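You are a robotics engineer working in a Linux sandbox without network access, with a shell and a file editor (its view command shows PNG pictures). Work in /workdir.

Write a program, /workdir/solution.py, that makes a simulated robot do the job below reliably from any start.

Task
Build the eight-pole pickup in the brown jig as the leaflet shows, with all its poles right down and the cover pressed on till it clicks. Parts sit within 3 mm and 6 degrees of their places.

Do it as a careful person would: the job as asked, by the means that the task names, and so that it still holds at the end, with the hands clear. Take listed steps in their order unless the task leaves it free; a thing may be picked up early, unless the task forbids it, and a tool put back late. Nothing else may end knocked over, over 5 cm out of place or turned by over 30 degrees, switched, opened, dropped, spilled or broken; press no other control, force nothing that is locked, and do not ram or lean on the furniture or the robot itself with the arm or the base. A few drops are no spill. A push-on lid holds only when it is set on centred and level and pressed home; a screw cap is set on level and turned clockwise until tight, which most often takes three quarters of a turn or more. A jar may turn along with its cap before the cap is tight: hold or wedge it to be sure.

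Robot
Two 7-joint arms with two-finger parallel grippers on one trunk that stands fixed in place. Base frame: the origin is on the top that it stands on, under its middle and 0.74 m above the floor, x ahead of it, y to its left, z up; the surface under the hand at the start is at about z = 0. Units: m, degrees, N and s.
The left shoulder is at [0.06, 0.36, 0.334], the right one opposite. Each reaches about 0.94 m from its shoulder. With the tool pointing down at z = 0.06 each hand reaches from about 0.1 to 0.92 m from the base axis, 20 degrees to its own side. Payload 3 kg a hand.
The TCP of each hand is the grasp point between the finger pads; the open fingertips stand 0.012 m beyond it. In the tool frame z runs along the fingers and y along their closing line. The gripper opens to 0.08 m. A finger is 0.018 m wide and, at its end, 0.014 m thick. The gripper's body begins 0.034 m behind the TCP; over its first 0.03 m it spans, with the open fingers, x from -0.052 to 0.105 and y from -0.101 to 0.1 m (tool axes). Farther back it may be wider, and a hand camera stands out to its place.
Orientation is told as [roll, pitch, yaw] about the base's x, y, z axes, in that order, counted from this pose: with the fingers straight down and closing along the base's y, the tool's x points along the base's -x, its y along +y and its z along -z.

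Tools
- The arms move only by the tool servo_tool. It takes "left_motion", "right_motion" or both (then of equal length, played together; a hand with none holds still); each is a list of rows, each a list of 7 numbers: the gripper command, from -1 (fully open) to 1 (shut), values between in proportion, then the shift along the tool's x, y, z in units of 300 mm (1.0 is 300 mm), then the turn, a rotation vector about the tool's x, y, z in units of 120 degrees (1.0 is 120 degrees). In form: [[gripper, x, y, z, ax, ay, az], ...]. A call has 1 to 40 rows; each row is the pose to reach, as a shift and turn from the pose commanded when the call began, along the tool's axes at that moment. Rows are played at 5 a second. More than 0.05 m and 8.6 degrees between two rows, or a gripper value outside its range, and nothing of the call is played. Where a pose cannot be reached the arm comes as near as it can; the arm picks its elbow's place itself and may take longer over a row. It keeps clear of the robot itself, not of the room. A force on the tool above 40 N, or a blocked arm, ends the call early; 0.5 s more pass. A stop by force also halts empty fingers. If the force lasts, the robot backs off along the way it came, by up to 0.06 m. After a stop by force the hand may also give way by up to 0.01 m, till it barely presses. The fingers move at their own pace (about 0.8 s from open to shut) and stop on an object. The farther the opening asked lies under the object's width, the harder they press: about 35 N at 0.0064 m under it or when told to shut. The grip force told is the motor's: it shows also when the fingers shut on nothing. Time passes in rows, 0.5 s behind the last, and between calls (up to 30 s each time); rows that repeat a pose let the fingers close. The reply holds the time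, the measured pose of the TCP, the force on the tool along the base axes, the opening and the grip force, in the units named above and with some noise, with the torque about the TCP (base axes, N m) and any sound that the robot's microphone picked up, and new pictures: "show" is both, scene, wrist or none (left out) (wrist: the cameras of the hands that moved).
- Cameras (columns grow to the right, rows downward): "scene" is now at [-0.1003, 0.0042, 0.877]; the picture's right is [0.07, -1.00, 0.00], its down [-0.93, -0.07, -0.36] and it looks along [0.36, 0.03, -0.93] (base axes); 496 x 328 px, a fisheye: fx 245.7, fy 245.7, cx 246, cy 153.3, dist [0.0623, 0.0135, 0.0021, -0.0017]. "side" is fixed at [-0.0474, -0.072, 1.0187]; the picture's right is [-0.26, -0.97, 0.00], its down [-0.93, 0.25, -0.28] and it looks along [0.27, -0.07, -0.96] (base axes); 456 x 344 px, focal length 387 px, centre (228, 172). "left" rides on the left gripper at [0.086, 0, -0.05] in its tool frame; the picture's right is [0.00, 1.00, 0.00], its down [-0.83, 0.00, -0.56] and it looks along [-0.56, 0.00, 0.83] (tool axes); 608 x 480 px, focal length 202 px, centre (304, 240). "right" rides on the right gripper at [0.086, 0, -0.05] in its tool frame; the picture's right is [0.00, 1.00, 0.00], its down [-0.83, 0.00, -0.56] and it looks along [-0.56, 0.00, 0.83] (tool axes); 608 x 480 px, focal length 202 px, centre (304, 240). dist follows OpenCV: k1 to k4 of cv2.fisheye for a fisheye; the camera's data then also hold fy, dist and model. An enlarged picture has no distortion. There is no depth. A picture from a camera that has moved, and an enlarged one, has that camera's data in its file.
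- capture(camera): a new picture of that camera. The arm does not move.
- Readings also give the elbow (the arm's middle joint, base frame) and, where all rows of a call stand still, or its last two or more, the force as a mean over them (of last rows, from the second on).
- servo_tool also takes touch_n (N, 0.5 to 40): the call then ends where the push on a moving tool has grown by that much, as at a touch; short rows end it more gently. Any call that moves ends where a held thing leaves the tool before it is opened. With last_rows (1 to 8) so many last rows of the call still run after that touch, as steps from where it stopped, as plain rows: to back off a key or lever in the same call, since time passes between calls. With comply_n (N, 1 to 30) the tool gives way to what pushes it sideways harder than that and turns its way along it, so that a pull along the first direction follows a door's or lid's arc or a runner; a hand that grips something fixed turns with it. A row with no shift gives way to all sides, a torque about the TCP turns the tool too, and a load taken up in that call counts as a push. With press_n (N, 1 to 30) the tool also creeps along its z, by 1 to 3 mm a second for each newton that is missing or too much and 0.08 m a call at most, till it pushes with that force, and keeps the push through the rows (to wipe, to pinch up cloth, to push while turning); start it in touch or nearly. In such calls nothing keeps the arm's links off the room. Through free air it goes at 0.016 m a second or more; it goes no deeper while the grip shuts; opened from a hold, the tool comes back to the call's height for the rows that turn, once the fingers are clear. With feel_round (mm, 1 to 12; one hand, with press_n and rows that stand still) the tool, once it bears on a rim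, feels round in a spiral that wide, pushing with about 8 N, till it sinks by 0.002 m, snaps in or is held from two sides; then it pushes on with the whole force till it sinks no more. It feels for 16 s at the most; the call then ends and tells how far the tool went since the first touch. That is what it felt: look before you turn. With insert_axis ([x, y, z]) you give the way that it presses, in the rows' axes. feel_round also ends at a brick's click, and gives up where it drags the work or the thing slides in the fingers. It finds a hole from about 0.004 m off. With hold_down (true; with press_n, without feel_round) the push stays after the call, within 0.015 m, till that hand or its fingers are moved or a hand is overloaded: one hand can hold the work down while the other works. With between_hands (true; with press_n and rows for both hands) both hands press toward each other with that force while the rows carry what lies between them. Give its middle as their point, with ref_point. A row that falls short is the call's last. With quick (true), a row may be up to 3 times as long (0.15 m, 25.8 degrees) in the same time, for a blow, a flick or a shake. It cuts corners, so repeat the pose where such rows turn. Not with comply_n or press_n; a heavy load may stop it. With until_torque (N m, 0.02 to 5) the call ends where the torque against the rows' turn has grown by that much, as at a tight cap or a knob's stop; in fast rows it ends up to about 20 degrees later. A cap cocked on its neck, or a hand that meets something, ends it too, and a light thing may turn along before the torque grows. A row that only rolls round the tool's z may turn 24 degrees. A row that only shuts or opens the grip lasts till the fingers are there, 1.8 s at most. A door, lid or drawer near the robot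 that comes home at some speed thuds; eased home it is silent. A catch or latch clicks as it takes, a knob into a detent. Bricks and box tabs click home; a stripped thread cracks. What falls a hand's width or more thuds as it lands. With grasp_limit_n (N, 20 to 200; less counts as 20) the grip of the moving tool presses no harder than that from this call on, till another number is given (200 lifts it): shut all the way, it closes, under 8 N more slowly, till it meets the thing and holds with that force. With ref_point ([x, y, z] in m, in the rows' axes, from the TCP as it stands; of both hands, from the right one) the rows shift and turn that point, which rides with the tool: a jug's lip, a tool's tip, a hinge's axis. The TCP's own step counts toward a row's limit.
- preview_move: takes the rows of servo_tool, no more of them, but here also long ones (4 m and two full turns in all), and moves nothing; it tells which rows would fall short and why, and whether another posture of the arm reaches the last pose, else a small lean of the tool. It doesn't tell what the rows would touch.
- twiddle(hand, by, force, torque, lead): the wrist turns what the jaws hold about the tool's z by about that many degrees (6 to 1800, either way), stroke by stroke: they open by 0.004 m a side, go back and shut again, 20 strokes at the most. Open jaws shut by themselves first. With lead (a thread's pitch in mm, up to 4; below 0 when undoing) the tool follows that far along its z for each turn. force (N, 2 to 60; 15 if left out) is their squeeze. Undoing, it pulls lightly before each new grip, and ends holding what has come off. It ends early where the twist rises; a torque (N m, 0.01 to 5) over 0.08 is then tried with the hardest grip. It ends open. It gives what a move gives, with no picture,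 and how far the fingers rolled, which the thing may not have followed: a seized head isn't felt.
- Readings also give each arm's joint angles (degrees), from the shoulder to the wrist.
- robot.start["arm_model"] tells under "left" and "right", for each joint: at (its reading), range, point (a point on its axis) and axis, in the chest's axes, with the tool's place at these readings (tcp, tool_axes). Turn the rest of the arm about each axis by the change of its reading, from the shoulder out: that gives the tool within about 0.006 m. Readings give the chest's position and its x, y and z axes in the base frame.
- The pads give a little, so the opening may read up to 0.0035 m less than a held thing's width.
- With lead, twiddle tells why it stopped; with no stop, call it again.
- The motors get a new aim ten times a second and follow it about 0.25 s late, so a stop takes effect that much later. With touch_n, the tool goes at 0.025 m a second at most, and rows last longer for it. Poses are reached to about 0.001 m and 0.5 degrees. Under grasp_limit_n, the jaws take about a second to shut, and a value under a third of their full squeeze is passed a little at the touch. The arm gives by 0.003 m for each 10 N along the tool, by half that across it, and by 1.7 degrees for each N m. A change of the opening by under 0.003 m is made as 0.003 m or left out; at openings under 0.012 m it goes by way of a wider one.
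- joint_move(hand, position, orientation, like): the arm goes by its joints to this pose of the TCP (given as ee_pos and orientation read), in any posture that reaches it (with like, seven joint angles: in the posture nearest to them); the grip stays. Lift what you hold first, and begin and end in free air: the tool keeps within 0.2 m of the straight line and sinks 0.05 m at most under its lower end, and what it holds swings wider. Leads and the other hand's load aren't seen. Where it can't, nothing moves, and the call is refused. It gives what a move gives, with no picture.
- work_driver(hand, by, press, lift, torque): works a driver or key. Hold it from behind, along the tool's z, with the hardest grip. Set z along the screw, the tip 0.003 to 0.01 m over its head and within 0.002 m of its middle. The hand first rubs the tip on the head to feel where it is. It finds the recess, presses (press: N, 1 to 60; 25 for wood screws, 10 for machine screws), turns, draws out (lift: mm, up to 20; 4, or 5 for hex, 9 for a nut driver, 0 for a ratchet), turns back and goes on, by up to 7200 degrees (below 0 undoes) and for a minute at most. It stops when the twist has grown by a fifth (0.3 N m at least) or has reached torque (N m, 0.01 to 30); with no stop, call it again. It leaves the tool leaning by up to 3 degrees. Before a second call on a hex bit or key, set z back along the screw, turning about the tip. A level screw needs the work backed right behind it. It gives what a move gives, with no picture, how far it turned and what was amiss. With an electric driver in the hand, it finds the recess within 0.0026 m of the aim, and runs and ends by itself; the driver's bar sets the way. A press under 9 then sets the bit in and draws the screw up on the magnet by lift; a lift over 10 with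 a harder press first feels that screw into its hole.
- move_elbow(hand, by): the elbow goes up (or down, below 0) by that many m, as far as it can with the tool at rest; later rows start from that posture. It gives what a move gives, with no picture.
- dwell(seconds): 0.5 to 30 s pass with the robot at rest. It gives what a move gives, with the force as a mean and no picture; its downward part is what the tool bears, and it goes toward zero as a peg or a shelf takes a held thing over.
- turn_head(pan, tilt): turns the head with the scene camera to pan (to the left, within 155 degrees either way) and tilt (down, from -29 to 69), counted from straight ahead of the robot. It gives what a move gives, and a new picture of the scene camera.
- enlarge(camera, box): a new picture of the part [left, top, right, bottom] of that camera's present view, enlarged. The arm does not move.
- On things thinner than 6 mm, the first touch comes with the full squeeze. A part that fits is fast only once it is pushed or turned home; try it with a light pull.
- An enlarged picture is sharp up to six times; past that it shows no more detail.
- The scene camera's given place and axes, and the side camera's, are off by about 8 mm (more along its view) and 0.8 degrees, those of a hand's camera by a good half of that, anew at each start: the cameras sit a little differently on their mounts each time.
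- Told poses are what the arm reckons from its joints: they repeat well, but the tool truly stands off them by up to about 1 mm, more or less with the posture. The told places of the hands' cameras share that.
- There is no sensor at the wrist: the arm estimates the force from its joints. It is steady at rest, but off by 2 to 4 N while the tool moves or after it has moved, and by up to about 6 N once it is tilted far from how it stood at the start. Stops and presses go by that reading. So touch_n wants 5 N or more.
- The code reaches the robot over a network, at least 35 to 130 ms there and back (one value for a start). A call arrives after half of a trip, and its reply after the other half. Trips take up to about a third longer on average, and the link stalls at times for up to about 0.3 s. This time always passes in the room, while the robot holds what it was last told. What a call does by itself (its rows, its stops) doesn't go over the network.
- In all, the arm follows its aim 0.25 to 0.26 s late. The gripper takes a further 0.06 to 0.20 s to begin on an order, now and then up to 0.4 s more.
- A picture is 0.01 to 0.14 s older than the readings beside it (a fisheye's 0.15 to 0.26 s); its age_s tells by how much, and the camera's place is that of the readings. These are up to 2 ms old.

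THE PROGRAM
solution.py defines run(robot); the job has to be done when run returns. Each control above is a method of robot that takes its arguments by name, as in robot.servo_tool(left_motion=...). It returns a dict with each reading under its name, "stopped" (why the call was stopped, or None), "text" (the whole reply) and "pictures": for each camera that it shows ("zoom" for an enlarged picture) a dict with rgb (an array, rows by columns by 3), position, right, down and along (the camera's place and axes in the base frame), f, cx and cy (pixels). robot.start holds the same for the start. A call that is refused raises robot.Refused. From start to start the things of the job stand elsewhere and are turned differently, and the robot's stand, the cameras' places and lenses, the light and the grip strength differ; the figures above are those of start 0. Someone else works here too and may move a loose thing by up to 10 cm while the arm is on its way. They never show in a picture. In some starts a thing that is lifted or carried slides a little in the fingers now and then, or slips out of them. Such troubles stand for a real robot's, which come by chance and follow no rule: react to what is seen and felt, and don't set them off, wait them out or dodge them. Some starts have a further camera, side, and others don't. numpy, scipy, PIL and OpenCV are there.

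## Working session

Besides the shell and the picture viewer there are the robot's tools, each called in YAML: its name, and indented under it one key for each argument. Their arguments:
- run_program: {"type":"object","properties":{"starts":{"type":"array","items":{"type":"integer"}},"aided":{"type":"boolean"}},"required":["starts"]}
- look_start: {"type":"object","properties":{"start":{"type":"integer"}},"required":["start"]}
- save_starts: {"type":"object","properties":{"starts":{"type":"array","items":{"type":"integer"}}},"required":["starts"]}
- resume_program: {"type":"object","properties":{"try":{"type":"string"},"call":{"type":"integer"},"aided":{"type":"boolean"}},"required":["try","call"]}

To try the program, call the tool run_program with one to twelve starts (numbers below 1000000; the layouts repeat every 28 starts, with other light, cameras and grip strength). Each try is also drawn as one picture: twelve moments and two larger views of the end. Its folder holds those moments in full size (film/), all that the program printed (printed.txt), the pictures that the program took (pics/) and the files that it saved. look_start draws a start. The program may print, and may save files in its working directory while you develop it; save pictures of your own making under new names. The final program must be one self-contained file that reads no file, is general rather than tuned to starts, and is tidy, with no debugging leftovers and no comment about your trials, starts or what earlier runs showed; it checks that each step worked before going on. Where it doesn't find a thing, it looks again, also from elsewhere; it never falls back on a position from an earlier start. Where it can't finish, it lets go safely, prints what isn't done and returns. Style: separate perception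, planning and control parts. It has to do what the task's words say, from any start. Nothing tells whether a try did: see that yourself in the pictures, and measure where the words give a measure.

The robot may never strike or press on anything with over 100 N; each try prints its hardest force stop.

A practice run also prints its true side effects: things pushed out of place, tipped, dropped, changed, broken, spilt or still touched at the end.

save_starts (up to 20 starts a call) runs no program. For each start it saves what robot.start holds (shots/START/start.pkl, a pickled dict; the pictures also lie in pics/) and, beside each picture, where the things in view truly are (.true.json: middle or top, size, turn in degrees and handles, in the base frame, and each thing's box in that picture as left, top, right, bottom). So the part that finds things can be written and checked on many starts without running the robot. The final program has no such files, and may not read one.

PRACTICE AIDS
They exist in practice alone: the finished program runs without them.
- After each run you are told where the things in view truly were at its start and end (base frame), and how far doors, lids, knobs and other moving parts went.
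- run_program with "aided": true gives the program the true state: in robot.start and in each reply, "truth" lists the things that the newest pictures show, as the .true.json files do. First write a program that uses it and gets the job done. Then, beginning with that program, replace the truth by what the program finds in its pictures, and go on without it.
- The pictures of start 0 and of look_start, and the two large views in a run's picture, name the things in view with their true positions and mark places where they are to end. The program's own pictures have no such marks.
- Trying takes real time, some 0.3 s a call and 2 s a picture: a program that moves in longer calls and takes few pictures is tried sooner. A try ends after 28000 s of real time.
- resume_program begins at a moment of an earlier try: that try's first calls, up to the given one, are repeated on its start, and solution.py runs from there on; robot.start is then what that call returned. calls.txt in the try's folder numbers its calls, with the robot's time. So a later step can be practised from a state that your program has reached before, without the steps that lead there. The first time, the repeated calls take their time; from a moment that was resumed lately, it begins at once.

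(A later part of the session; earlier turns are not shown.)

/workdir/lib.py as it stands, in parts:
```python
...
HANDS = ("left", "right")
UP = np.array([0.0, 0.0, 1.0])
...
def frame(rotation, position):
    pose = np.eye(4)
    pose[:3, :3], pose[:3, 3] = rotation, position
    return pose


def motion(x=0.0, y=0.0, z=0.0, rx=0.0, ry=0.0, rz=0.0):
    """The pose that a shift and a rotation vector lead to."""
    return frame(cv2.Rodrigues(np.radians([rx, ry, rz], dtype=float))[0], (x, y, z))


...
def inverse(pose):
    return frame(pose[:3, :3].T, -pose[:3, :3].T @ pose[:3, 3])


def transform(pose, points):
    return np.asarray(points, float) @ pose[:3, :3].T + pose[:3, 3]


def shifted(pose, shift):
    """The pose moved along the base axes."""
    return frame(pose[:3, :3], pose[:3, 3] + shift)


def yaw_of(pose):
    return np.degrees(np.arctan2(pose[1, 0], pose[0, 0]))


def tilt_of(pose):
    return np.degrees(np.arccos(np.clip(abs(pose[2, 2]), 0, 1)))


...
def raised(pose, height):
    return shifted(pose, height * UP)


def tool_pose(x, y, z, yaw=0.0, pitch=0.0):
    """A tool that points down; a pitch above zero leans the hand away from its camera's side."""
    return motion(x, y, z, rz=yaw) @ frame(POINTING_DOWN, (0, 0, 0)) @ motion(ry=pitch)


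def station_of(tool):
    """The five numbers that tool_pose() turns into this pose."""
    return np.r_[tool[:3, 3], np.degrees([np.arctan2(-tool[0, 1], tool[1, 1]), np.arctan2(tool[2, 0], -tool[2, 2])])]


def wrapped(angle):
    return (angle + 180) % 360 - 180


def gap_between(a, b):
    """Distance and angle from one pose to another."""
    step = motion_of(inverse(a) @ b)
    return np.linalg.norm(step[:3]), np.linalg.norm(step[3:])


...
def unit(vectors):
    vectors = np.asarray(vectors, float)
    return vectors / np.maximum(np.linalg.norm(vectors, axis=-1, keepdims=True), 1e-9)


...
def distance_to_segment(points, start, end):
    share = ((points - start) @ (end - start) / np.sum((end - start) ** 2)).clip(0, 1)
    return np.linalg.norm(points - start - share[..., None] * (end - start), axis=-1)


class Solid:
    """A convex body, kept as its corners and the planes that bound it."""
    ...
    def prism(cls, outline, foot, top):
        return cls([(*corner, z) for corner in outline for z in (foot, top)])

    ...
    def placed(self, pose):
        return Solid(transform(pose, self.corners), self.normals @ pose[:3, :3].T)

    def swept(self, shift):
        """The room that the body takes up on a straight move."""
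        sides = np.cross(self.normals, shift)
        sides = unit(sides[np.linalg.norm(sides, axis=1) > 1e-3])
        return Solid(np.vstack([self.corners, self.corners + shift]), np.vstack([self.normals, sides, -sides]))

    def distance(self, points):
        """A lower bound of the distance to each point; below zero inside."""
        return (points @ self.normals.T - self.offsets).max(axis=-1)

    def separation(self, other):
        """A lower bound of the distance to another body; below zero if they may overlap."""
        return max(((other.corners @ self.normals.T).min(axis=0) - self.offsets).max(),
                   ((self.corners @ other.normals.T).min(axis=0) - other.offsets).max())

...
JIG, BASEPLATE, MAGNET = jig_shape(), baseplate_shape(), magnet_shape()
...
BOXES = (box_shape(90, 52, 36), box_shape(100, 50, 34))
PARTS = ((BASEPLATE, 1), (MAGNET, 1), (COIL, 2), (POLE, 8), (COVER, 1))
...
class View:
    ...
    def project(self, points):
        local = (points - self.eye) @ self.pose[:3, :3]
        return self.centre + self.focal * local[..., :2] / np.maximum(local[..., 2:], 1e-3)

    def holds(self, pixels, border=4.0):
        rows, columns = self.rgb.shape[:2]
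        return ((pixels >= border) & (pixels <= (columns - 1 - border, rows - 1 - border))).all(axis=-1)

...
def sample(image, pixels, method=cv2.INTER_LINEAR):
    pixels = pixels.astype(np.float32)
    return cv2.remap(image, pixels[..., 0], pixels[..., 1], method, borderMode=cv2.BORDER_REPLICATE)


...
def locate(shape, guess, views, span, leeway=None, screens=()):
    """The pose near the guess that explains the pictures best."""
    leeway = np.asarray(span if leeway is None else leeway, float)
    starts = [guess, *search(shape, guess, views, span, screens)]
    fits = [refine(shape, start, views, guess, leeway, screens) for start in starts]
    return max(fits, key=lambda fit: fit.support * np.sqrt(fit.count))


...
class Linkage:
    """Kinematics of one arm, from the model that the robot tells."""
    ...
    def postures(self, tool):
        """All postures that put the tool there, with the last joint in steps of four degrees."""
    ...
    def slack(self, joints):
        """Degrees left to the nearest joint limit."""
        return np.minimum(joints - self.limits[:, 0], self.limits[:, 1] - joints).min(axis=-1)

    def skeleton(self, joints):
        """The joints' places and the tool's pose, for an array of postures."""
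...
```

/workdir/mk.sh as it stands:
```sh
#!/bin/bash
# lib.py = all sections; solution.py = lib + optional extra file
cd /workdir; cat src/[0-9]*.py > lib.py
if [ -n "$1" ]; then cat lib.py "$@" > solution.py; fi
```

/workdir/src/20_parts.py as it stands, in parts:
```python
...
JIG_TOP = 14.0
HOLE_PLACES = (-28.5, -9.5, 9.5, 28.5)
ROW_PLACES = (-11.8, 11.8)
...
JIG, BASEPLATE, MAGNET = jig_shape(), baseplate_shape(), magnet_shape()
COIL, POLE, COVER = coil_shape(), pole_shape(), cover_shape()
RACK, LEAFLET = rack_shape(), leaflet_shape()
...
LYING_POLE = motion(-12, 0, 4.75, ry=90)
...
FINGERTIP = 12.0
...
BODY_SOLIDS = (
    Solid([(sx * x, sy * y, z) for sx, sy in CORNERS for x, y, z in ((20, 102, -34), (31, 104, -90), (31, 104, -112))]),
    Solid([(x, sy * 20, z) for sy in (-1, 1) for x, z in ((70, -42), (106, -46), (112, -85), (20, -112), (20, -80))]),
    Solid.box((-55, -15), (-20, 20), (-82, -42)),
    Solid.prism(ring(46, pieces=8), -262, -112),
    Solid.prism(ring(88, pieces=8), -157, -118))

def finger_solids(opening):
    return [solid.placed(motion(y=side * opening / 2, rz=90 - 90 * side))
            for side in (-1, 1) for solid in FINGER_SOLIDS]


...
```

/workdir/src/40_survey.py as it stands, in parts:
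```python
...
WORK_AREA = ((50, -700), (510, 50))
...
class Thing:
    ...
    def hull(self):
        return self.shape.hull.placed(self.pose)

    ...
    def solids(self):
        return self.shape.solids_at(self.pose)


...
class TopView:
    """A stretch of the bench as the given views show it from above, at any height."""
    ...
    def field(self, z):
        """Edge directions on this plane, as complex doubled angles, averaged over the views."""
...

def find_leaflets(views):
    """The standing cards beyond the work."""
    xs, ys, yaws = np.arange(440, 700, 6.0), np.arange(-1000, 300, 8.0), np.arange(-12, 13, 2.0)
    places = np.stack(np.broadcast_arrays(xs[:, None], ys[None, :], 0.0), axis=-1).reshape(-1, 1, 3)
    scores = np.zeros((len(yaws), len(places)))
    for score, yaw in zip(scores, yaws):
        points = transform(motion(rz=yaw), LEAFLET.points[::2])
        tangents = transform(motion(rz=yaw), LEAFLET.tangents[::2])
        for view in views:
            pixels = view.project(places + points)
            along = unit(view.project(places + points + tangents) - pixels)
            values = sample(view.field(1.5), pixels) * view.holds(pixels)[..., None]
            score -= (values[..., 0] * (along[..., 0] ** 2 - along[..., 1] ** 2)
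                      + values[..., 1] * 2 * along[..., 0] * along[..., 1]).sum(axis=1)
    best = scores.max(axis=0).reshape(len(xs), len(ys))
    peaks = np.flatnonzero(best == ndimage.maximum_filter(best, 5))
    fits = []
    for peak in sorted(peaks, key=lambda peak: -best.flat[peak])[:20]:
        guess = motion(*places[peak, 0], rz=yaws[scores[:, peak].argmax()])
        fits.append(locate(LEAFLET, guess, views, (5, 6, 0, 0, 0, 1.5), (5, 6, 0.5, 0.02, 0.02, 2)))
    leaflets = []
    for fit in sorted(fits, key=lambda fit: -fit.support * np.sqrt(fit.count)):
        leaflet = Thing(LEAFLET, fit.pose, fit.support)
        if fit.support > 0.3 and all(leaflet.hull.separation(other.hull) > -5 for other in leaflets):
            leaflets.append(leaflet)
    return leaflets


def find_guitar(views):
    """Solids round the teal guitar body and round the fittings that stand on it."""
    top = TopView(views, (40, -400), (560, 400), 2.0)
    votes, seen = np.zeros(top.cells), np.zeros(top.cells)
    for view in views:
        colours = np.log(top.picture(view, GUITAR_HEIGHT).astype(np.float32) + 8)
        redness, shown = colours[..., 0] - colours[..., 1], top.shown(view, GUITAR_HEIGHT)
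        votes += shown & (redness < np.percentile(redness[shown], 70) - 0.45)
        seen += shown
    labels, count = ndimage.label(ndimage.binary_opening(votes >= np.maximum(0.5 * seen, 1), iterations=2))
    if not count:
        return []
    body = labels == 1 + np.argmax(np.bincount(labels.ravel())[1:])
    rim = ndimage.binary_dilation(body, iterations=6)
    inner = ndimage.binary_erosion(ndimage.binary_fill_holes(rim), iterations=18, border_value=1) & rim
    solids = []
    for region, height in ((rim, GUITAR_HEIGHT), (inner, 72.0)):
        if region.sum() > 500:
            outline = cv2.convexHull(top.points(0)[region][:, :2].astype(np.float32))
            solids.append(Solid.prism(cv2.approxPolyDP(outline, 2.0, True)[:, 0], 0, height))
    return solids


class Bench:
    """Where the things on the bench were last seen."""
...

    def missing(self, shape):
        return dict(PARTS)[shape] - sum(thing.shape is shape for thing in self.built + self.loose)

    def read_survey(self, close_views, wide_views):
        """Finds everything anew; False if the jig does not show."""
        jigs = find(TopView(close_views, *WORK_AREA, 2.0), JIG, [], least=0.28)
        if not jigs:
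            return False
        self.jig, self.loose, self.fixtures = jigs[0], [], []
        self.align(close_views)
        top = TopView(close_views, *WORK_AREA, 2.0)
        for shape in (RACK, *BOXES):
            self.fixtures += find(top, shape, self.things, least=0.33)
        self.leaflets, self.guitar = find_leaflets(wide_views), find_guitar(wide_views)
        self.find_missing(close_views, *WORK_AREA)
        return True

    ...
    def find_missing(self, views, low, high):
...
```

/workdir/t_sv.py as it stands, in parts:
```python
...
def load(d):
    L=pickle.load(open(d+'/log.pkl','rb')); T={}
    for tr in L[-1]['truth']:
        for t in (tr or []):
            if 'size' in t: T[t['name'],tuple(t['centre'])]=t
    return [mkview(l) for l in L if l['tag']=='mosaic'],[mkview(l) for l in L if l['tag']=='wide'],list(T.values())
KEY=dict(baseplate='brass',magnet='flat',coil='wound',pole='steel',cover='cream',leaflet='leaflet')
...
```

View /workdir/v/t.png

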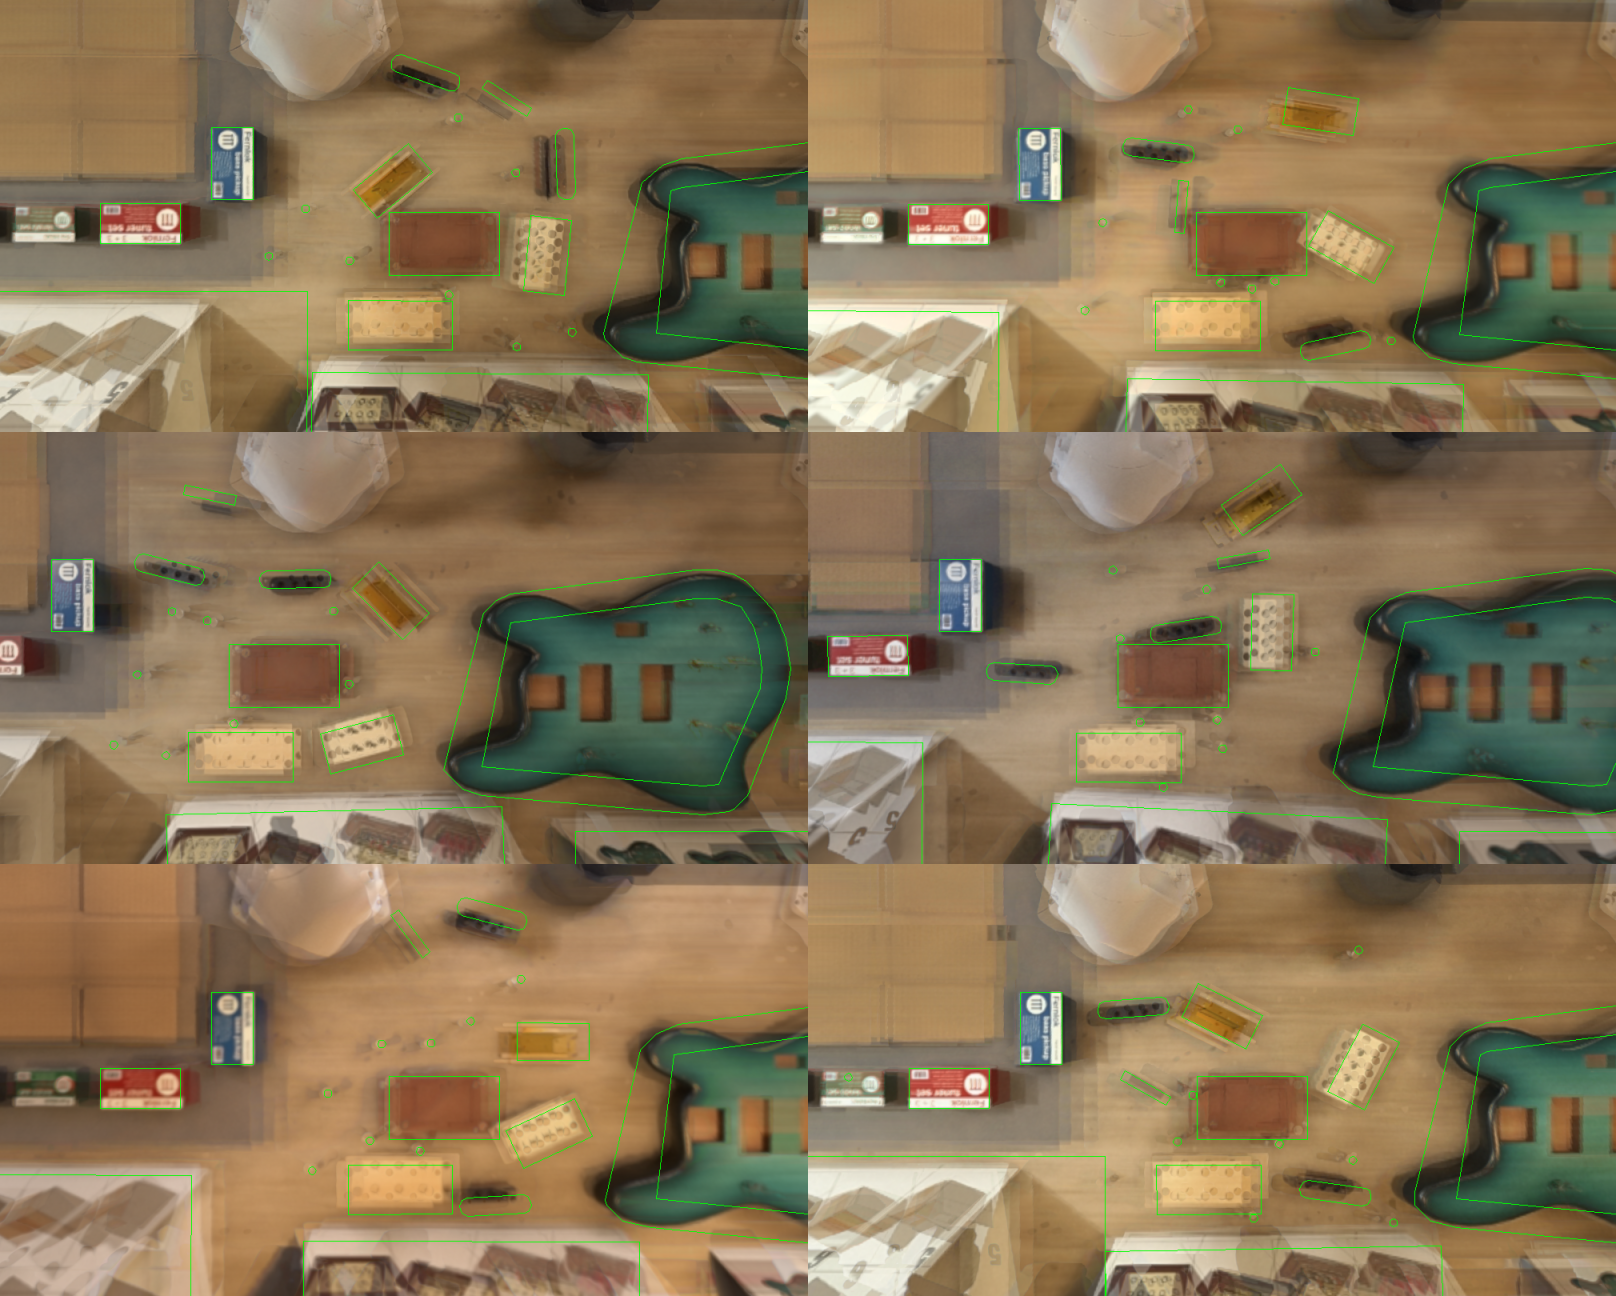

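```bash
cd /workdir; python - <<'E'
s=open('src/40_survey.py').read()
a=s.index('def find_leaflets'); b=s.index('def find_guitar')
s=s[:a]+'''def paleness(view):
    """From 0 where the picture has the colour of the bench to 1 where it has that of paper."""
    colours = np.log(cv2.GaussianBlur(view.rgb, (0, 0), 0.8).astype(np.float32) + 8)
    warmth = colours[..., 0] - colours[..., 2]
    bench = view.project(np.array(list(itertools.product(range(150, 400, 10), range(-420, -200, 10), [0.0]))))
    return ((np.median(sample(warmth, bench[None])) - warmth) / 0.25).clip(0, 1)


def find_leaflets(views):
    """The standing cards beyond the work: pale faces with straight edges."""
    margin = np.array([(-93, y, 9.0) for y in range(-200, 201, 20)])
    beside = np.array([(-96.5 + 0.364 * z, y, z) for y in (-222, 222) for z in range(10, 80, 10)])
    papers = [paleness(view) for view in views]

    def merit(places, yaw):
        total = 0
        for view, paper in zip(views, papers):
            def pixels_of(points):
                return view.project(places[:, None] + transform(motion(rz=yaw), points))

            pixels = pixels_of(LEAFLET.points[::2])
            du, dv = unit(pixels_of(LEAFLET.points[::2] + LEAFLET.tangents[::2]) - pixels).transpose(2, 0, 1)
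            values = sample(view.field(1.5), pixels) * view.holds(pixels)[..., None]
            total -= (values[..., 0] * (du * du - dv * dv) + values[..., 1] * 2 * du * dv).sum(axis=1)
            for points, sign in ((margin, 1), (beside, -1)):
                pixels = pixels_of(points)
                total += sign * ((sample(paper, pixels) - 0.5) * view.holds(pixels)).sum(axis=1)
        return total

    xs, ys, yaws = np.arange(440, 700, 6.0), np.arange(-1000, 300, 8.0), np.arange(-12, 13, 2.0)
    places = np.array(list(itertools.product(xs, ys, [0.0])))
    scores = np.array([merit(places, yaw) for yaw in yaws])
    best = scores.max(axis=0).reshape(len(xs), len(ys))
    peaks = np.flatnonzero(best == ndimage.maximum_filter(best, 5))
    fits = []
    for peak in sorted(peaks, key=lambda peak: -best.flat[peak])[:20]:
        guess = motion(*places[peak], rz=yaws[scores[:, peak].argmax()])
        fits.append(locate(LEAFLET, guess, views, (5, 6, 0, 0, 0, 1.5), (5, 6, 0.5, 0.02, 0.02, 2)))
    leaflets = []
    for fit in sorted(fits, key=lambda fit: -merit(fit.pose[None, :3, 3], yaw_of(fit.pose))[0]):
        leaflet = Thing(LEAFLET, fit.pose, fit.support)
        if fit.support > 0.3 and all(leaflet.hull.separation(other.hull) > -5 for other in leaflets):
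            leaflets.append(leaflet)
    return leaflets


'''+s[b:]
s=s.replace('''        self.find_missing(close_views, *WORK_AREA)
''','''        self.find_missing(close_views, *self.area(225))
''').replace('''    def missing(self''','''    def area(self, reach):
        """The corners of the bench to so far on either side of the jig."""
        return (50, self.jig.pose[1, 3] - reach), (510, self.jig.pose[1, 3] + reach)

    def missing(self''').replace('''        top = TopView(close_views, *WORK_AREA, 2.0)
        for shape in (RACK''','''        top = TopView(close_views, *self.area(450), 2.0)
        for shape in (RACK''')
open('src/40_survey.py','w').write(s)
E
cat > src/60_planning.py <<'E'


COLUMNS = (((60, 360, 0), (60, 360, 333), 0), ((60, -360, 0), (60, -360, 333), 0), ((0, 0, 0), (-130, 0, 850), 25))
HAND_POINTS = np.vstack([*(solid.corners for solid in BODY_SOLIDS[:3]), [(0, 0, -130), (0, 0, -207), (0, 0, -250)]])
HAND_BERTH = np.r_[np.full(len(HAND_POINTS) - 3, 98.0), 120, 120, 120]
FOREARM_BERTH = 183.0


class Reach:
    """Which postures of one arm keep clear of the robot itself and of the leaflets."""

    def __init__(self, linkage, bench):
        self.linkage, self.bench = linkage, bench
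        self.refused, self._known = [], {}

    def clearance(self, joints):
        """Millimetres to spare in each of these postures, and the height of its elbow."""
        places, tools = self.linkage.skeleton(joints)
        hand = HAND_POINTS @ tools[:, :3, :3].transpose(0, 2, 1) + tools[:, None, :3, 3]
        elbow, wrist = places[:, 3], places[:, 5]
        forearm = wrist[:, None] + np.array([0, 0.15, 0.3, 0.6, 1.0])[:, None] * (elbow - wrist)[:, None]
        spare = [forearm[..., 2] - 125, elbow[:, 2:] - 200]
        for foot, top, slimmer in COLUMNS:
            axis = np.array(foot, float), np.array(top, float)
            spare.append(distance_to_segment(hand, *axis) - HAND_BERTH + slimmer)
            spare.append(distance_to_segment(forearm, *axis) - FOREARM_BERTH + 2 * slimmer)
        spare += [leaflet.hull.distance(forearm) - 100 for leaflet in self.bench.leaflets]
        return np.hstack(spare).min(axis=1), elbow[:, 2]

    def options(self, tool):
        """The clear postures that reach this pose, and how awkward each is."""
        joints = self.linkage.postures(tool)
        joints = joints[(self.linkage.slack(joints) > 4) & (joints[:, 3] > 37)]
        if not len(joints):
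            return joints, np.zeros(0)
        spare, elbow = self.clearance(joints)
        shortages = np.stack([20 - self.linkage.slack(joints), 55 - joints[:, 3], 20 - spare, (420 - elbow) / 8])
        strain = ((shortages.clip(0) / 12) ** 2).sum(axis=0) + ((joints[:, [2, 4]] / 70) ** 2).sum(axis=1)
        return joints[spare > 0], strain[spare > 0]

    def near(self, tool, joints):
        """The clear posture for this pose that is the best to go to from the given one, or None."""
        options, strain = self.options(tool)
        return options[np.argmin(np.linalg.norm(options - joints, axis=1) / 15 + strain)] if len(options) else None

    def best(self, tool):
        """The least strain and its posture for working at this pose and just above it."""
        if any(np.all(np.array(gap_between(tool, other)) < (25, 12)) for other in self.refused):
            return np.inf, None
        key = tuple(station_of(tool).round())
        if key not in self._known:
            self._known[key] = np.inf, None
            low, low_strain = self.options(tool)
            high, high_strain = self.options(raised(tool, 40)) if len(low) else (low, low_strain)
            if len(high):
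                change = np.linalg.norm(low[:, None] - high, axis=2)
                strain = np.maximum(low_strain[:, None], high_strain) + ((change - 15).clip(0) / 10) ** 2
                if strain.min() < 12:
                    self._known[key] = strain.min(), low[strain.min(axis=1).argmin()]
        return self._known[key]


# ----------------------------------------------------------------------------- room for the hand

FOOT_OUTLINE = [(x, side * y) for side in (-1, 1) for x, y in ((73, 12), (62, 38), (10, 90), (-15, 98), (-150, 98))]
ARM_FEET = [Solid.prism(FOOT_OUTLINE, 0, 140).placed(motion(60, y)) for y in (-360, 360)]
CRUISING_HEIGHT = 34.0
FINGER_MARGIN, BODY_MARGIN = 1.0, 3.0


class Room:
    """The solids that a hand has to keep clear of."""

    def __init__(self, bench, without=()):
        self.solids = [*ARM_FEET, *bench.guitar, *bench.jig.solids,
                       *(shifted_solid for leaflet in bench.leaflets
                         for shifted_solid in [leaflet.shape.hull.placed(leaflet.pose @ motion(-5))]),
                       *(thing.hull for thing in bench.fixtures + bench.loose if thing not in without)]
        for thing in bench.built:
            self.solids += thing.solids if thing.shape is BASEPLATE else [thing.hull]
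        self.lows = np.array([solid.low for solid in self.solids])
        self.highs = np.array([solid.high for solid in self.solids])

    def gap(self, solid, enough):
        """The distance to the nearest solid, if it is less than enough."""
        near = np.flatnonzero((np.maximum(self.lows - solid.high, solid.low - self.highs) < enough).all(axis=1))
        return min([enough, *(solid.separation(self.solids[k]) for k in near)])

    def spare(self, tool, opening, load=(), rise=0.0, enough=0.0):
        """Millimetres to spare beyond the margins, for a hand that may rise straight up from here."""
        fingers = finger_solids(round(opening, 1))
        for solid, margin in [*((solid, FINGER_MARGIN) for solid in [*fingers, *load]),
                              *((solid, BODY_MARGIN) for solid in BODY_SOLIDS)]:
            solid = solid.placed(tool).swept(rise * UP) if rise else solid.placed(tool)
            enough = min(self.gap(solid, enough + margin), solid.low[2]) - margin
            if enough < 0:
                break
        return enough

    def admits(self, tool, opening, rise=25.0):
        return self.spare(tool, opening, rise=rise) >= 0


def lowest_point(tool, load=()):
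    return min(solid.placed(tool).low[2] for solid in [*finger_solids(20.0), *BODY_SOLIDS[:3], *load])


def hovering(tool, load=(), floor=CRUISING_HEIGHT):
    """The pose above this one at which the hand and its load pass over the loose parts."""
    return raised(tool, max(0.0, floor - lowest_point(tool, load)))


# ----------------------------------------------------------------------------- routes

def between(start, end, stride=20.0, turn=10.0):
    """Poses from one station to another, the last included."""
    count = int(max(np.linalg.norm(end[:3] - start[:3]) / stride, np.abs(end[3:] - start[3:]).max() / turn)) + 1
    return [tool_pose(*(start + (end - start) * (k + 1) / count)) for k in range(count)]


def is_free(room, poses, opening, load):
    """Whether the hand keeps its distance along the way, or at least as much as it has at the ends."""
    ends = (poses[0], poses[-1])
    wanted = min(room.spare(pose, opening, load, enough=6.0) for pose in ends) - 0.5
    floor = min(CRUISING_HEIGHT, *(lowest_point(pose, load) for pose in ends)) - 3
    return all(lowest_point(pose, load) > floor and room.spare(pose, opening, load, enough=6.0) >= wanted
               for pose in poses[1:-1])


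def servo_routes(room, start, goal, turn, opening, load):
    """Paths of the tool that are free, the plainest first; turn is a hint of the change of yaw."""
    first, last = station_of(start), station_of(goal)
    last[3] = first[3] + turn + wrapped(last[3] - first[3] - turn)
    middle = (first + last) / 2
    for extra, via in itertools.product((0, 18, 45, 120), (None, (320, middle[1]), (370, middle[1]), (250, -150))):
        height = min(first[2], last[2]) + extra
        stations = [np.r_[end[:2], max(end[2], height), end[3:]] for end in (first, last)]
        if via is not None:
            stations[1:1] = [np.r_[via, end[2:]] for end in stations]
        stations = [first, *stations, last]
        path = [pose for leg in zip(stations, stations[1:]) if np.abs(leg[1] - leg[0]).max() > 0.5
                for pose in between(*leg)][:-1] + [goal]
        if is_free(room, [start, *path], opening, load):
            yield path


def joint_routes(room, reach, start, goal, opening, load):
    """Series of postures from one to another that are free, the shortest first."""
    def tool_at(joints):
        return reach.linkage.skeleton(joints)[1]

    def above(joints):
        tool = tool_at(joints)[0]
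        outward = unit((tool[:3, 3] - reach.linkage.shoulder) * (1, 1, 0))
        lifted = (reach.near(shifted(tool, shift), joints) for shift in (90 * UP, 90 * UP + 70 * outward, 260 * UP))
        return [None, *(posture for posture in lifted if posture is not None)]

    hubs = [None]
    for place in ((300, 0.6 * reach.linkage.shoulder[1], 400), (330, 1.3 * reach.linkage.shoulder[1], 400)):
        hub = reach.best(tool_pose(*place))[1]
        if hub is not None:
            hubs.append(np.r_[hub[:6], (start[6] + goal[6]) / 2])
    routes = [np.array([posture for posture in (start, *stops, goal) if posture is not None])
              for stops in itertools.product(above(start), hubs, above(goal))]
    for route in sorted(routes, key=lambda route: np.linalg.norm(np.diff(route, axis=0), axis=1).sum()):
        legs = [np.linspace(a, b, int(np.abs(b - a).max() / 5) + 2) for a, b in zip(route, route[1:])]
        spare = reach.clearance(np.vstack(legs))[0]
        if spare.min() > min(spare[0], 0) - 8 and is_free(room, tool_at(np.vstack(legs)), opening, load):
            yield [posture for leg in legs for posture in leg[:0:-12][::-1]]


# ----------------------------------------------------------------------------- moves

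@dataclass(frozen=True)
class Handling:
    """How a kind of part is taken, dragged and set in."""
    tips: tuple      # heights of the fingertips over its foot
    offsets: tuple   # places of the grip along it
    back: tuple      # height of the face that the fingertips drag it by, and their opening
    mouth: float     # height over its seat at which it begins to enter
    entry: float     # how far it has to have entered before it is let go
    play: float      # how far it can lie off the middle of its seat


HANDLING = {
    BASEPLATE: Handling((1.5, 3.8), (0, 6, -6, 15, -15, 25, -25, 34, -34), (2.2, 2.0), 2.85, 2.5, 1.2),
    MAGNET: Handling((2.8,), (0, 8, -8, 16, -16, 23, -23), (6.0, 22.0), 4.7, 1.0, 1.2),
    COIL: Handling((7.0,), (0, 10, -10, 20, -20, 28, -28), (12.0, 36.0), 10.0, 3.5, 0.7),
    POLE: Handling((15.0,), (0,), None, 17.8, 6.0, 0.5),
    COVER: Handling((4.0, 9.0), (0, 10, -10, 20, -20, 32, -32), (16.0, 40.0), 19.5, 19.0, 1.0),
}


@dataclass(eq=False)
class Seat:
    """The place of a part, counted from the thing that it goes on or into."""
    shape: Shape
    mate: Thing
    offset: np.ndarray

    @property
    def pose(self):
        return self.mate.pose @ self.offset


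@dataclass
class Stance:
    """A pose of the tool that is free and in reach."""
    tool: np.ndarray
    opening: float
    cost: float
    posture: np.ndarray


@dataclass
class Move:
    """A part is carried, or dragged, from where the hand meets it to where the hand leaves it."""
    hand: str
    thing: Thing
    start: Stance
    end: Stance
    cost: float
    seat: Seat = None
    drags: bool = False


def open_seats(bench, shape):
    """The seats for this kind of part that are still empty."""
    def built(kind):
        return [thing for thing in bench.built if thing.shape is kind]

    if shape is BASEPLATE:
        seats = [Seat(shape, bench.jig, motion(z=JIG_TOP))]
    elif shape is POLE:
        seats = [Seat(shape, coil, motion(x, 0, -5.8)) for coil in built(COIL) for x in HOLE_PLACES]
    else:
        offsets = {MAGNET: [(0, 0, 2.2)], COIL: [(0, y, 8.0) for y in ROW_PLACES], COVER: [(0, 0, 7.0)]}[shape]
        seats = [Seat(shape, built(BASEPLATE)[0], motion(*offset)) for offset in offsets]
    return [seat for seat in seats if all(gap_between(seat.pose, thing.pose)[0] > 6 for thing in built(shape))]


def is_lying(thing):
    return tilt_of(thing.pose) > 60


def tip_to_tool(pitch):
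    """Where the TCP is from the fingers' lowest corner, along and above the bench."""
    sine, cosine = np.sin(np.radians(abs(pitch))), np.cos(np.radians(pitch))
    return np.sign(pitch) * (FINGERTIP * sine - 9 * cosine), FINGERTIP * cosine + 9 * sine


def holds_on(thing):
    """Poses of the tool in the frame of a part, each with a cost."""
    if thing.shape is POLE and is_lying(thing):
        return [((pitch - 47) ** 2 / 900, inverse(LYING_POLE) @ tool_pose(
            8 + tip_to_tool(abs(pitch))[0], 0, 0.8 + tip_to_tool(pitch)[1], 180 * (pitch < 0), pitch))
            for pitch in (47, 43, 50, -26)]
    handling = HANDLING[thing.shape]
    return [(((pitch - 4) / 18) ** 2 + (offset / 18) ** 2 + 0.3 * rank,
             tool_pose(offset, 0, tip + tip_to_tool(pitch)[1], 0, pitch))
            for pitch in (0, 10, -10, 20, -20, 30, 40) for offset in handling.offsets
            for rank, tip in enumerate(handling.tips)]


def likenesses(shape, pose):
    """The poses in which a part is the same as in this one."""
    if shape is POLE and tilt_of(pose) > 60:
        middle, heading = transform(pose, (0, 0, 12)), np.degrees(np.arctan2(pose[1, 2], pose[0, 2]))
        return [motion(*(middle - 4.75 * UP), rz=heading + turn) @ LYING_POLE for turn in (0, 180)]
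    return [pose @ motion(rz=turn) for turn in range(0, 360, 15 if shape is POLE else 180)]


def stood_up(tool, foot):
    """The tool turned back about a pole's foot as far as the pole still rights itself, to keep the hand off the bench."""
    pitch = station_of(tool)[4]
    back = np.clip(pitch, -31, 45) - pitch
    pivot = frame(tool[:3, :3], foot[:3, 3])
    return raised(pivot @ motion(ry=np.clip(back, -13, 13)) @ inverse(pivot) @ tool, abs(back) / 12)


class Planner:
    """Chooses the next move towards getting a part into its seat."""

    def __init__(self, bench, arms):
        self.bench, self.arms = bench, arms
        self.reach = {hand: Reach(arm.linkage, bench) for hand, arm in arms.items()}
        self.hand, self.tried = "left", []

    def stance(self, hand, tool, room, openings):
        """The stance with the first of these openings that there is room for, or None."""
        for rank, opening in enumerate(openings):
            if room.admits(tool, opening):
                strain, posture = self.reach[hand].best(tool)
                return None if posture is None else Stance(tool, opening, strain + rank, posture)
        return None

    def pick(self, hand, thing, tool, room):
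        return self.stance(hand, tool, room, thing.shape.size[1] + np.array([11.0, 7.0, 4.5]))

    def picks(self, thing, room):
        """Hand, hold and the stances that take the part so, with their least cost; the plainest first."""
        choices = [(cost + 2.5 * (hand != self.hand), hand, hold) for cost, hold in holds_on(thing) for hand in HANDS]
        for cost, hand, hold in sorted(choices, key=lambda choice: choice[0]):
            stances = (self.pick(hand, thing, pose @ hold, room) for pose in likenesses(thing.shape, thing.pose))
            yield cost, hand, hold, stances

    def releases(self, hand, shape, hold, goal, room, seated):
        """The stances that let a part go at the goal, or as high over a seat as it may be."""
        handling = HANDLING[shape]
        for pose in likenesses(shape, goal):
            tool = raised(pose @ hold, handling.mouth - handling.entry) if seated else stood_up(pose @ hold, pose)
            stance = self.stance(hand, tool, room, shape.size[1] + np.array([7.0, 4.5]))
            if stance:
                stance.tool = pose @ hold if seated else tool
                yield stance

    def transfer(self, thing, goal, seat=None, limit=np.inf):
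        """The best way to carry a part to the goal at less than this cost, or None."""
        room, best = Room(self.bench, [thing]), None
        for effort, hand, hold, stances in self.picks(thing, room):
            if effort >= limit:
                break
            starts = [stance for stance in stances if stance and effort + stance.cost < limit]
            ends = list(self.releases(hand, thing.shape, hold, goal, room, seat is not None)) if starts else []
            for start, end in itertools.product(starts, ends):
                way = np.linalg.norm([start.posture - end.posture, (start.posture - self.arms[hand].joints) / 2], axis=1)
                cost = effort + start.cost + end.cost + way.sum() / 300 + self.reluctance(start.tool)
                if cost < limit:
                    best, limit = Move(hand, thing, start, end, cost, seat), cost
        return best

    def reluctance(self, tool):
        """A cost on what has been tried before."""
        return 1.5 * sum(np.all(np.array(gap_between(tool, other)) < (5, 8)) for other in self.tried)

    def can_take(self, thing, room, limit=5.0):
        for effort, _, _, stances in self.picks(thing, room):
            if effort >= limit:
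                return False
            if any(stance and effort + stance.cost < limit for stance in stances):
                return True
        return False

    def free_spots(self, thing, origin, shun=None):
        """Poses on the open bench for this part, the roomy ones near the origin first."""
        room, middle = Room(self.bench, [thing]), self.bench.jig.pose[1, 3]
        spots = [motion(x, y, rz=yaw) for x in range(120, 420, 20) for y in np.arange(middle - 210, middle + 190, 20)
                 for yaw in ((0,) if thing.shape is POLE else (0, 45, 90, 135))]
        spine = np.linspace(-0.5, 0.5, 5)[:, None] * (thing.shape.size[0] - thing.shape.size[1], 0, 0) + 3 * UP
        points = np.array([transform(spot, spine) for spot in spots])
        space = np.min([solid.distance(points).min(axis=1) for solid in room.solids], axis=0) - thing.shape.size[1] / 2
        places = points[:, 2]
        costs = np.linalg.norm(places - origin, axis=1) / 8 - np.minimum(space, 35)
        if shun is not None:
            costs += (120 - np.linalg.norm(places - shun.place, axis=1)).clip(0)
        return [spots[k] for k in np.argsort(costs) if space[k] > 15]

    def relay(self, thing, seat):
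        """A move to a spot from which the part can go into its seat."""
        if not self.can_take(thing, Room(self.bench, [thing]), np.inf):
            return None
        best, found = None, 0
        for spot in self.free_spots(thing, (thing.place + seat.pose[:3, 3]) / 2)[:60]:
            move = self.transfer(thing, spot, limit=best.cost if best else 20)
            if move:
                was, thing.pose = thing.pose, spot
                onward = self.transfer(thing, seat.pose, seat, (best.cost if best else 30) - move.cost)
                thing.pose = was
                if onward:
                    move.cost += onward.cost
                    best = move
            found += best is not None
            if found > 8:
                break
        return best

    def set_aside(self, thing, shun):
        for spot in self.free_spots(thing, thing.place, shun)[:20]:
            move = self.transfer(thing, spot, limit=12)
            if move:
                return move
        return None

    def drag(self, thing):
        """A move that draws a part along the bench by its back, to where it can be taken."""
        if not HANDLING[thing.shape].back:
            return None
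        room = Room(self.bench, [thing])
        steps = [(far * np.cos(way), far * np.sin(way), turn) for far in (14, 24, 36, 50, 66, 84)
                 for way in np.radians(range(0, 360, 30)) for turn in (0, 25, -25, 50, -50, 75, -75)]
        snug = min(room.gap(thing.hull, 3.0), 3.0) - 0.5
        for x, y, turn in sorted(steps, key=lambda step: np.hypot(*step[:2]) + 0.5 * abs(step[2])):
            poses = [shifted(thing.pose @ motion(rz=share * turn), (share * x, share * y, 0))
                     for share in (0.0, 0.12, 0.25, 0.45, 0.7, 0.85, 1.0)]
            if all(room.gap(thing.shape.hull.placed(pose), 3.0) >= snug for pose in poses[::-1]):
                if all(self.can_take(Thing(thing.shape, pose), room) for pose in (poses[-1], poses[-3])):
                    move = self.drag_along(thing, poses, room)
                    if move:
                        return move
        return None

    def drag_along(self, thing, poses, room):
        (height, opening), moves = HANDLING[thing.shape].back, []
        for hand, yaw, pitch, aside in itertools.product(HANDS, (90, -90), (0, -12, 15, 30), (0, 4, -4)):
            along, above = tip_to_tool(pitch)
            hold = motion(rz=yaw) @ tool_pose(along + aside, 0, height + above, 0, pitch)
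            start, end = (self.stance(hand, pose @ hold, room, [opening]) for pose in (poses[0], poses[-1]))
            if start and end and all(room.admits(pose @ hold, opening, 0) for pose in poses[1:-1]):
                cost = start.cost + end.cost + np.linalg.norm(start.posture - end.posture) / 40
                cost += 2.5 * (hand != self.hand) + (pitch / 15) ** 2 + abs(aside) / 3 + self.reluctance(start.tool)
                moves.append(Move(hand, thing, start, end, cost, drags=True))
        return min(moves, key=lambda move: move.cost, default=None)

    def direct(self, things, seats):
        best = None
        for seat in seats:
            for thing in things:
                best = self.transfer(thing, seat.pose, seat, best.cost - 0.5 if best else 14) or best
            if best:
                break
        return best

    def next_move(self, shape):
        """Straight into a seat if that can be done; else by way of the bench, or after making room."""
        here = self.arms[self.hand].pose[:3, 3]
        things = sorted((thing for thing in self.bench.loose if thing.shape is shape),
                        key=lambda thing: np.linalg.norm(thing.place - here))
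        seats = open_seats(self.bench, shape)
        move = self.direct(things, seats)
        for thing in things:
            move = move or self.relay(thing, seats[0]) or self.drag(thing)
        for thing in things:
            others = [other for other in self.bench.loose if other is not thing]
            for other in sorted(others, key=lambda other: other.hull.separation(thing.hull))[:4]:
                move = move or self.set_aside(other, thing) or self.drag(other)
        return move
E
python - <<'E'
s=open('/workdir/src/20_parts.py').read()
s=s.replace('def finger_solids(opening):','@functools.lru_cache(maxsize=64)\ndef finger_solids(opening):')
open('/workdir/src/20_parts.py','w').write(s)
s=open('/workdir/src/60_planning.py').read()
s=s.replace('''                       *(shifted_solid for leaflet in bench.leaflets
                         for shifted_solid in [leaflet.shape.hull.placed(leaflet.pose @ motion(-5))]),
''','''                       *(LEAFLET.hull.placed(leaflet.pose @ motion(-5)) for leaflet in bench.leaflets),
''')
open('/workdir/src/60_planning.py','w').write(s)
E
./mk.sh; export OMP_NUM_THREADS=1; python t_sv2.py v/t.png runs/011_start{0,1,2,3,4,5} > /tmp/a.txt & python t_sv2.py v/t2.png runs/011_start{6,7,8,9,10,11} > /tmp/b.txt; wait; cat /tmp/a.txt /tmp/b.txt
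```

```text
_start0 ji58 co68 ba71 co70 co59 ma67 po63 po62 po57 po56 po55 po54 po54 po51 ra65 bo53 bo55 le59 le73 [] 23s
_start1 ji48 co62 ba50 co60 co59 ma64 po54 po54 po53 po52 po52 po47 po45 po45 ra56 bo44 bo46 le56/3 le62/4 [] 25s
_start2 ji54 co72 ba71 co66 co56 ma57 po60 po59 po58 po57 po55 po53 po53 po52 ra70 bo50 bo60 le64 le71/8 le58/26 [] 23s
_start3 ji48 co68 ba63 co66 co63 ma65 po61 po58 po54 po53 po53 po50 po49 po47 ra74 bo52 bo41 le68 le69 le53/6 [] 26s
_start4 ji47 co66 ba62 co58 co52 ma80 po58 po57 po56 po56 po54 po54 po53 po47 ra59 bo52 bo51 le68/3 le56 [] 25s
_start5 ji61 co63 ba73 co68 co62 ma79 po68 po64 po57 po57 po56 po53 po50 po46 ra69 bo56 bo60 le59 le72/3 [] 23s
_start6 ji51 co68 ba70 co68 co64 ma74 po58 po58 po57 po56 po53 po52 po50 po46 ra71 bo41 bo44 le70 le61/3 [] 23s
_start7 ji49 co62 ba77 co69 co64 ma77 po65 po63 po63 po59 po57 po56 po53 po43 ra71 bo59 bo67 le56 le70 [] 22s
_start8 ji52 co56 ba59 co58 co53 ma55 po54 po52 po49 po44 po42 po39 po38 po33 ra63 bo47 bo48 le66 le48 [] 25s
_start9 ji51 co65 ba64 co70 co63 ma83 po64 po63 po62 po61 po56 po56 po54 po53 ra62 bo54 bo63 le59/3 le63 le31/219 [] 26s
start10 ji35 co63 ba67 co56 co54 ma73 po53 po53 po50 po47 po45 po39 po39 po32 ra66 bo43 bo43 le64 le59/3 [] 25s
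start11 ji48 co69 ba63 co69 co68 ma75 po64 po63 po62 po55 po53 po52 po51 po50 ra66 bo47 bo56 le50 le64/3 [] 21s
```

```bash
cd /workdir; sed -i 's/key=lambda fit: -merit(fit.pose\[None, :3, 3\], yaw_of(fit.pose))\[0\]/key=lambda fit: -fit.support * merit(fit.pose[None, :3, 3], yaw_of(fit.pose))[0]/; s/if fit.support > 0.3 and all(leaflet/if fit.support > 0.38 and all(leaflet/' src/40_survey.py; ./mk.sh; python t_sv2.py v/t.png runs/011_start2
cat > t_pl.py <<'E'
import pickle,sys,time,lay,os
from lib import *
np.set_printoptions(suppress=True,precision=0,linewidth=200)
SH={s.name:s for s,_ in PARTS}; KEY=dict(brass=BASEPLATE,flat=MAGNET,wound=COIL,steel=POLE,cream=COVER)
def bench(k):
    sh={2:2,14:2,3:3,21:3}.get(k,1); own=os.path.exists(f'runs/011_start{k}/bench.pkl')
    d=pickle.load(open(f'runs/011_start{k if own else sh}/bench.pkl','rb')); b=Bench()
    b.jig=Thing(JIG,d['jig']); b.loose=[Thing(SH[n],p) for n,p in d['loose']]
    b.fixtures=[Thing([s for s in (RACK,*BOXES) if (s.size==z).all()][0],p) for z,p in d['fixtures']]
    b.leaflets=[Thing(LEAFLET,p) for p in d['leaflets']]; b.guitar=[Solid(c) for c in d['guitar']]
    if not own:
        T=lay.things(k); b.loose=[Thing(KEY[t['name'].split()[0]],motion(t['centre'][0]*1e3,t['centre'][1]*1e3,0,rz=t['yaw'])) for t in T if t['name'].split()[0] in KEY]
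        for t in T:
            if t['name']=='pickup leaflet':
                p=motion(t['centre'][0]*1e3,t['centre'][1]*1e3,0,rz=t['yaw']+90); min(b.leaflets,key=lambda l:gap_between(l.pose,p)[0]).pose=p
    return b
class FakeArm:
    def __init__(s,st,h): s.linkage=Linkage(st,h); s.pose=tool_pose(300,-100 if h=='left' else -500,330); s.joints=s.linkage.postures(s.pose)[0]
def show(m): return f"{m.hand[0].upper()}{'~' if m.drags else '' if m.seat else '>'}{m.thing.shape.name[:2]}{m.cost:.0f}"+(f"p{station_of(m.start.tool)[4]:.0f}" if abs(station_of(m.start.tool)[4])>11 else '')
def sim(k,verbose=False):
    st=pickle.load(open(f'shots/{k}/start.pkl','rb')); b=bench(k); A={h:FakeArm(st,h) for h in HANDS}; P=Planner(b,A); out=[]; t0=time.time()
    for h,a in A.items(): a.joints=P.reach[h].best(a.pose)[1]
    for shape,n in PARTS:
        for it in range(n+6):
            if not any(t.shape is shape for t in b.loose): break
            t1=time.time(); m=P.next_move(shape)
            if m is None: out.append('FAIL '+shape.name+str([t.place[:2] for t in b.loose if t.shape is shape])); return print(k,*out,flush=True)
            out.append(show(m)+(f'({time.time()-t1:.0f}s)' if time.time()-t1>4 else ''))
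            if verbose: print(out[-1],station_of(m.start.tool),m.start.opening,m.start.posture,station_of(m.end.tool),m.end.posture)
            m.thing.pose=m.end.tool@inverse(m.start.tool)@m.thing.pose; P.hand=m.hand; A[m.hand].pose=m.end.tool; A[m.hand].joints=m.end.posture
            if m.seat: b.loose.remove(m.thing); b.built.append(m.thing)
    print(k,*out,f'{time.time()-t0:.0f}s',flush=True)
if __name__=='__main__':
    for k in sys.argv[1:]: sim(int(k),len(sys.argv)==2)
E
export OMP_NUM_THREADS=1; timeout 500 python t_pl.py $(seq 0 2 27) > /tmp/a.txt 2>&1 & timeout 500 python t_pl.py $(seq 1 2 27) > /tmp/b.txt 2>&1; wait; cat /tmp/a.txt /tmp/b.txt
```

```text
_start2 ji54 co72 ba71 co66 co56 ma57 po60 po59 po58 po57 po55 po53 po53 po52 ra70 bo50 bo60 le64 le71/8 le58/26 [] 21s
0 Lba2 Lma1 Lco1 Lco1 Lpo0 Lpo0 Lpo0 Lpo0 Lpo0 Lpo0 Lpo1 Lpo2p20 Lco0 9s
1 Lba0 Lma1 Lco8p30 L~co1(22s) Lco1 Lpo0 Lpo0 Lpo0 Lpo0 Lpo1 Lpo2p20 L>co0 L>co0 L>co0 L>co0 L>co0 L>co0 L>co0 L>co0 Lco0 59s
3 Lba1 Lma1 Lco8p30 L~co0 Lco3 Lpo0 Lpo0 Lpo0 Lpo0 Lpo0 Lpo0 Lpo5p40 L>co0 L>co0 L>co0 L>co0 L>co0 L>co0 L>co0 Lco0 21s
```

```bash
cd /workdir; cat > t_d.py <<'E'
from t_pl import *
for k in (1,3,5):
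    st=pickle.load(open(f'shots/{k}/start.pkl','rb')); b=bench(k); A={h:FakeArm(st,h) for h in HANDS}; P=Planner(b,A)
    print(k,[l.pose[:2,3] for l in b.leaflets],b.guitar[0].corners[::2,:2].round().tolist())
    for t in b.loose:
        if t.shape is POLE and t.place[0]>400:
            room=Room(b,[t]); o=[]
            for c,hold in holds_on(t):
                free=[p@hold for p in likenesses(POLE,t.pose) if room.admits(p@hold,14)]
                o.append(f"p{station_of(hold)[4]:.0f}:{len(free)}/"+'/'.join(str(sum(P.reach[h].best(f)[1] is not None for f in free)) for h in HANDS))
            print('  ',t.place,*o)
    for h in HANDS: print('  seat',h,[(p,np.array([P.reach[h].best(tool_pose(*b.jig.pose[:2,3],45,y,p))[0] for y in range(-180,180,45)])) for p in (-10,0,20)])
E
python t_d.py
```

```text
1 [array([ 505., -722.]), array([ 593., -143.])] [[472.0, 380.0], [388.0, 398.0], [226.0, 398.0], [208.0, 380.0], [192.0, 346.0], [190.0, 324.0], [218.0, 102.0], [230.0, 70.0], [250.0, 50.0], [440.0, 6.0], [448.0, 8.0], [466.0, 26.0], [474.0, 56.0], [498.0, 316.0], [498.0, 346.0], [488.0, 364.0]]
   [446. -21.  12.] p0:0/0/0 p10:0/0/0 p-10:0/0/0 p20:0/0/0 p-20:0/0/0 p30:0/0/0 p40:0/0/0
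   [ 408. -404.   13.] p0:18/0/18 p10:18/0/18 p-10:14/0/14 p20:12/4/12 p-20:9/5/9 p30:7/6/7 p40:6/5/4
  seat left [(-10, array([0., 0., 0., 0., 0., 0., 0., 0.])), (0, array([0., 0., 0., 0., 0., 0., 0., 0.])), (20, array([0., 0., 0., 0., 0., 0., 0., 0.]))]
  seat right [(-10, array([1., 2., 3., 5., 5., 5., 5., 2.])), (0, array([6., 6., 4., 4., 6., 6., 4., 4.])), (20, array([5., 4., 4., 3., 0., 0., 3., 3.]))]
3 [array([ 590., -241.]), array([ 503., -818.]), array([616., 274.])] [[472.0, 284.0], [346.0, 334.0], [302.0, 336.0], [266.0, 328.0], [238.0, 314.0], [202.0, 276.0], [192.0, 250.0], [190.0, 222.0], [220.0, -2.0], [230.0, -26.0], [252.0, -48.0], [446.0, -94.0], [466.0, -74.0], [472.0, -60.0], [476.0, -38.0], [498.0, 228.0], [492.0, 262.0]]
   [ 415. -232.   11.] p0:9/9/9 p10:14/14/14 p-10:8/8/8 p20:9/9/9 p-20:9/9/9 p30:9/9/9 p40:10/10/10
   [ 464. -306.   11.] p0:0/0/0 p10:0/0/0 p-10:0/0/0 p20:0/0/0 p-20:3/3/3 p30:0/0/0 p40:4/4/4
  seat left [(-10, array([0., 0., 0., 0., 0., 1., 0., 0.])), (0, array([0., 0., 0., 0., 0., 0., 0., 0.])), (20, array([0., 0., 0., 0., 0., 0., 0., 0.]))]
  seat right [(-10, array([4., 5., 6., 5., 6., 5., 5., 5.])), (0, array([7., 7., 7., 7., 7., 7., 7., 7.])), (20, array([5., 5., 4., 2., 1., 1., 4., 7.]))]
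5 [array([ 505., -720.]), array([ 597., -167.])] [[472.0, 384.0], [392.0, 398.0], [222.0, 398.0], [210.0, 386.0], [194.0, 358.0], [190.0, 340.0], [190.0, 318.0], [218.0, 98.0], [230.0, 70.0], [248.0, 52.0], [430.0, 8.0], [446.0, 8.0], [466.0, 28.0], [474.0, 60.0], [498.0, 318.0], [498.0, 346.0], [494.0, 362.0]]
   [ 421. -380.   12.] p0:12/0/12 p10:18/3/18 p-10:13/3/13 p20:12/4/12 p-20:10/4/10 p30:8/6/8 p40:6/5/5
   [468. -19.  12.] p0:0/0/0 p10:0/0/0 p-10:0/0/0 p20:0/0/0 p-20:0/0/0 p30:0/0/0 p40:0/0/0
   [ 463. -193.   12.] p0:0/0/0 p10:0/0/0 p-10:3/3/3 p20:0/0/0 p-20:3/3/3 p30:5/5/5 p40:5/5/5
  seat left [(-10, array([0., 0., 0., 0., 0., 0., 0., 0.])), (0, array([0., 0., 0., 0., 0., 0., 0., 0.])), (20, array([0., 0., 0., 0., 0., 0., 0., 0.]))]
  seat right [(-10, array([1., 2., 3., 5., 5., 5., 5., 2.])), (0, array([6., 6., 4., 6., 5., 6., 4., 6.])), (20, array([5., 4., 4., 3., 0., 0., 2., 3.]))]
```

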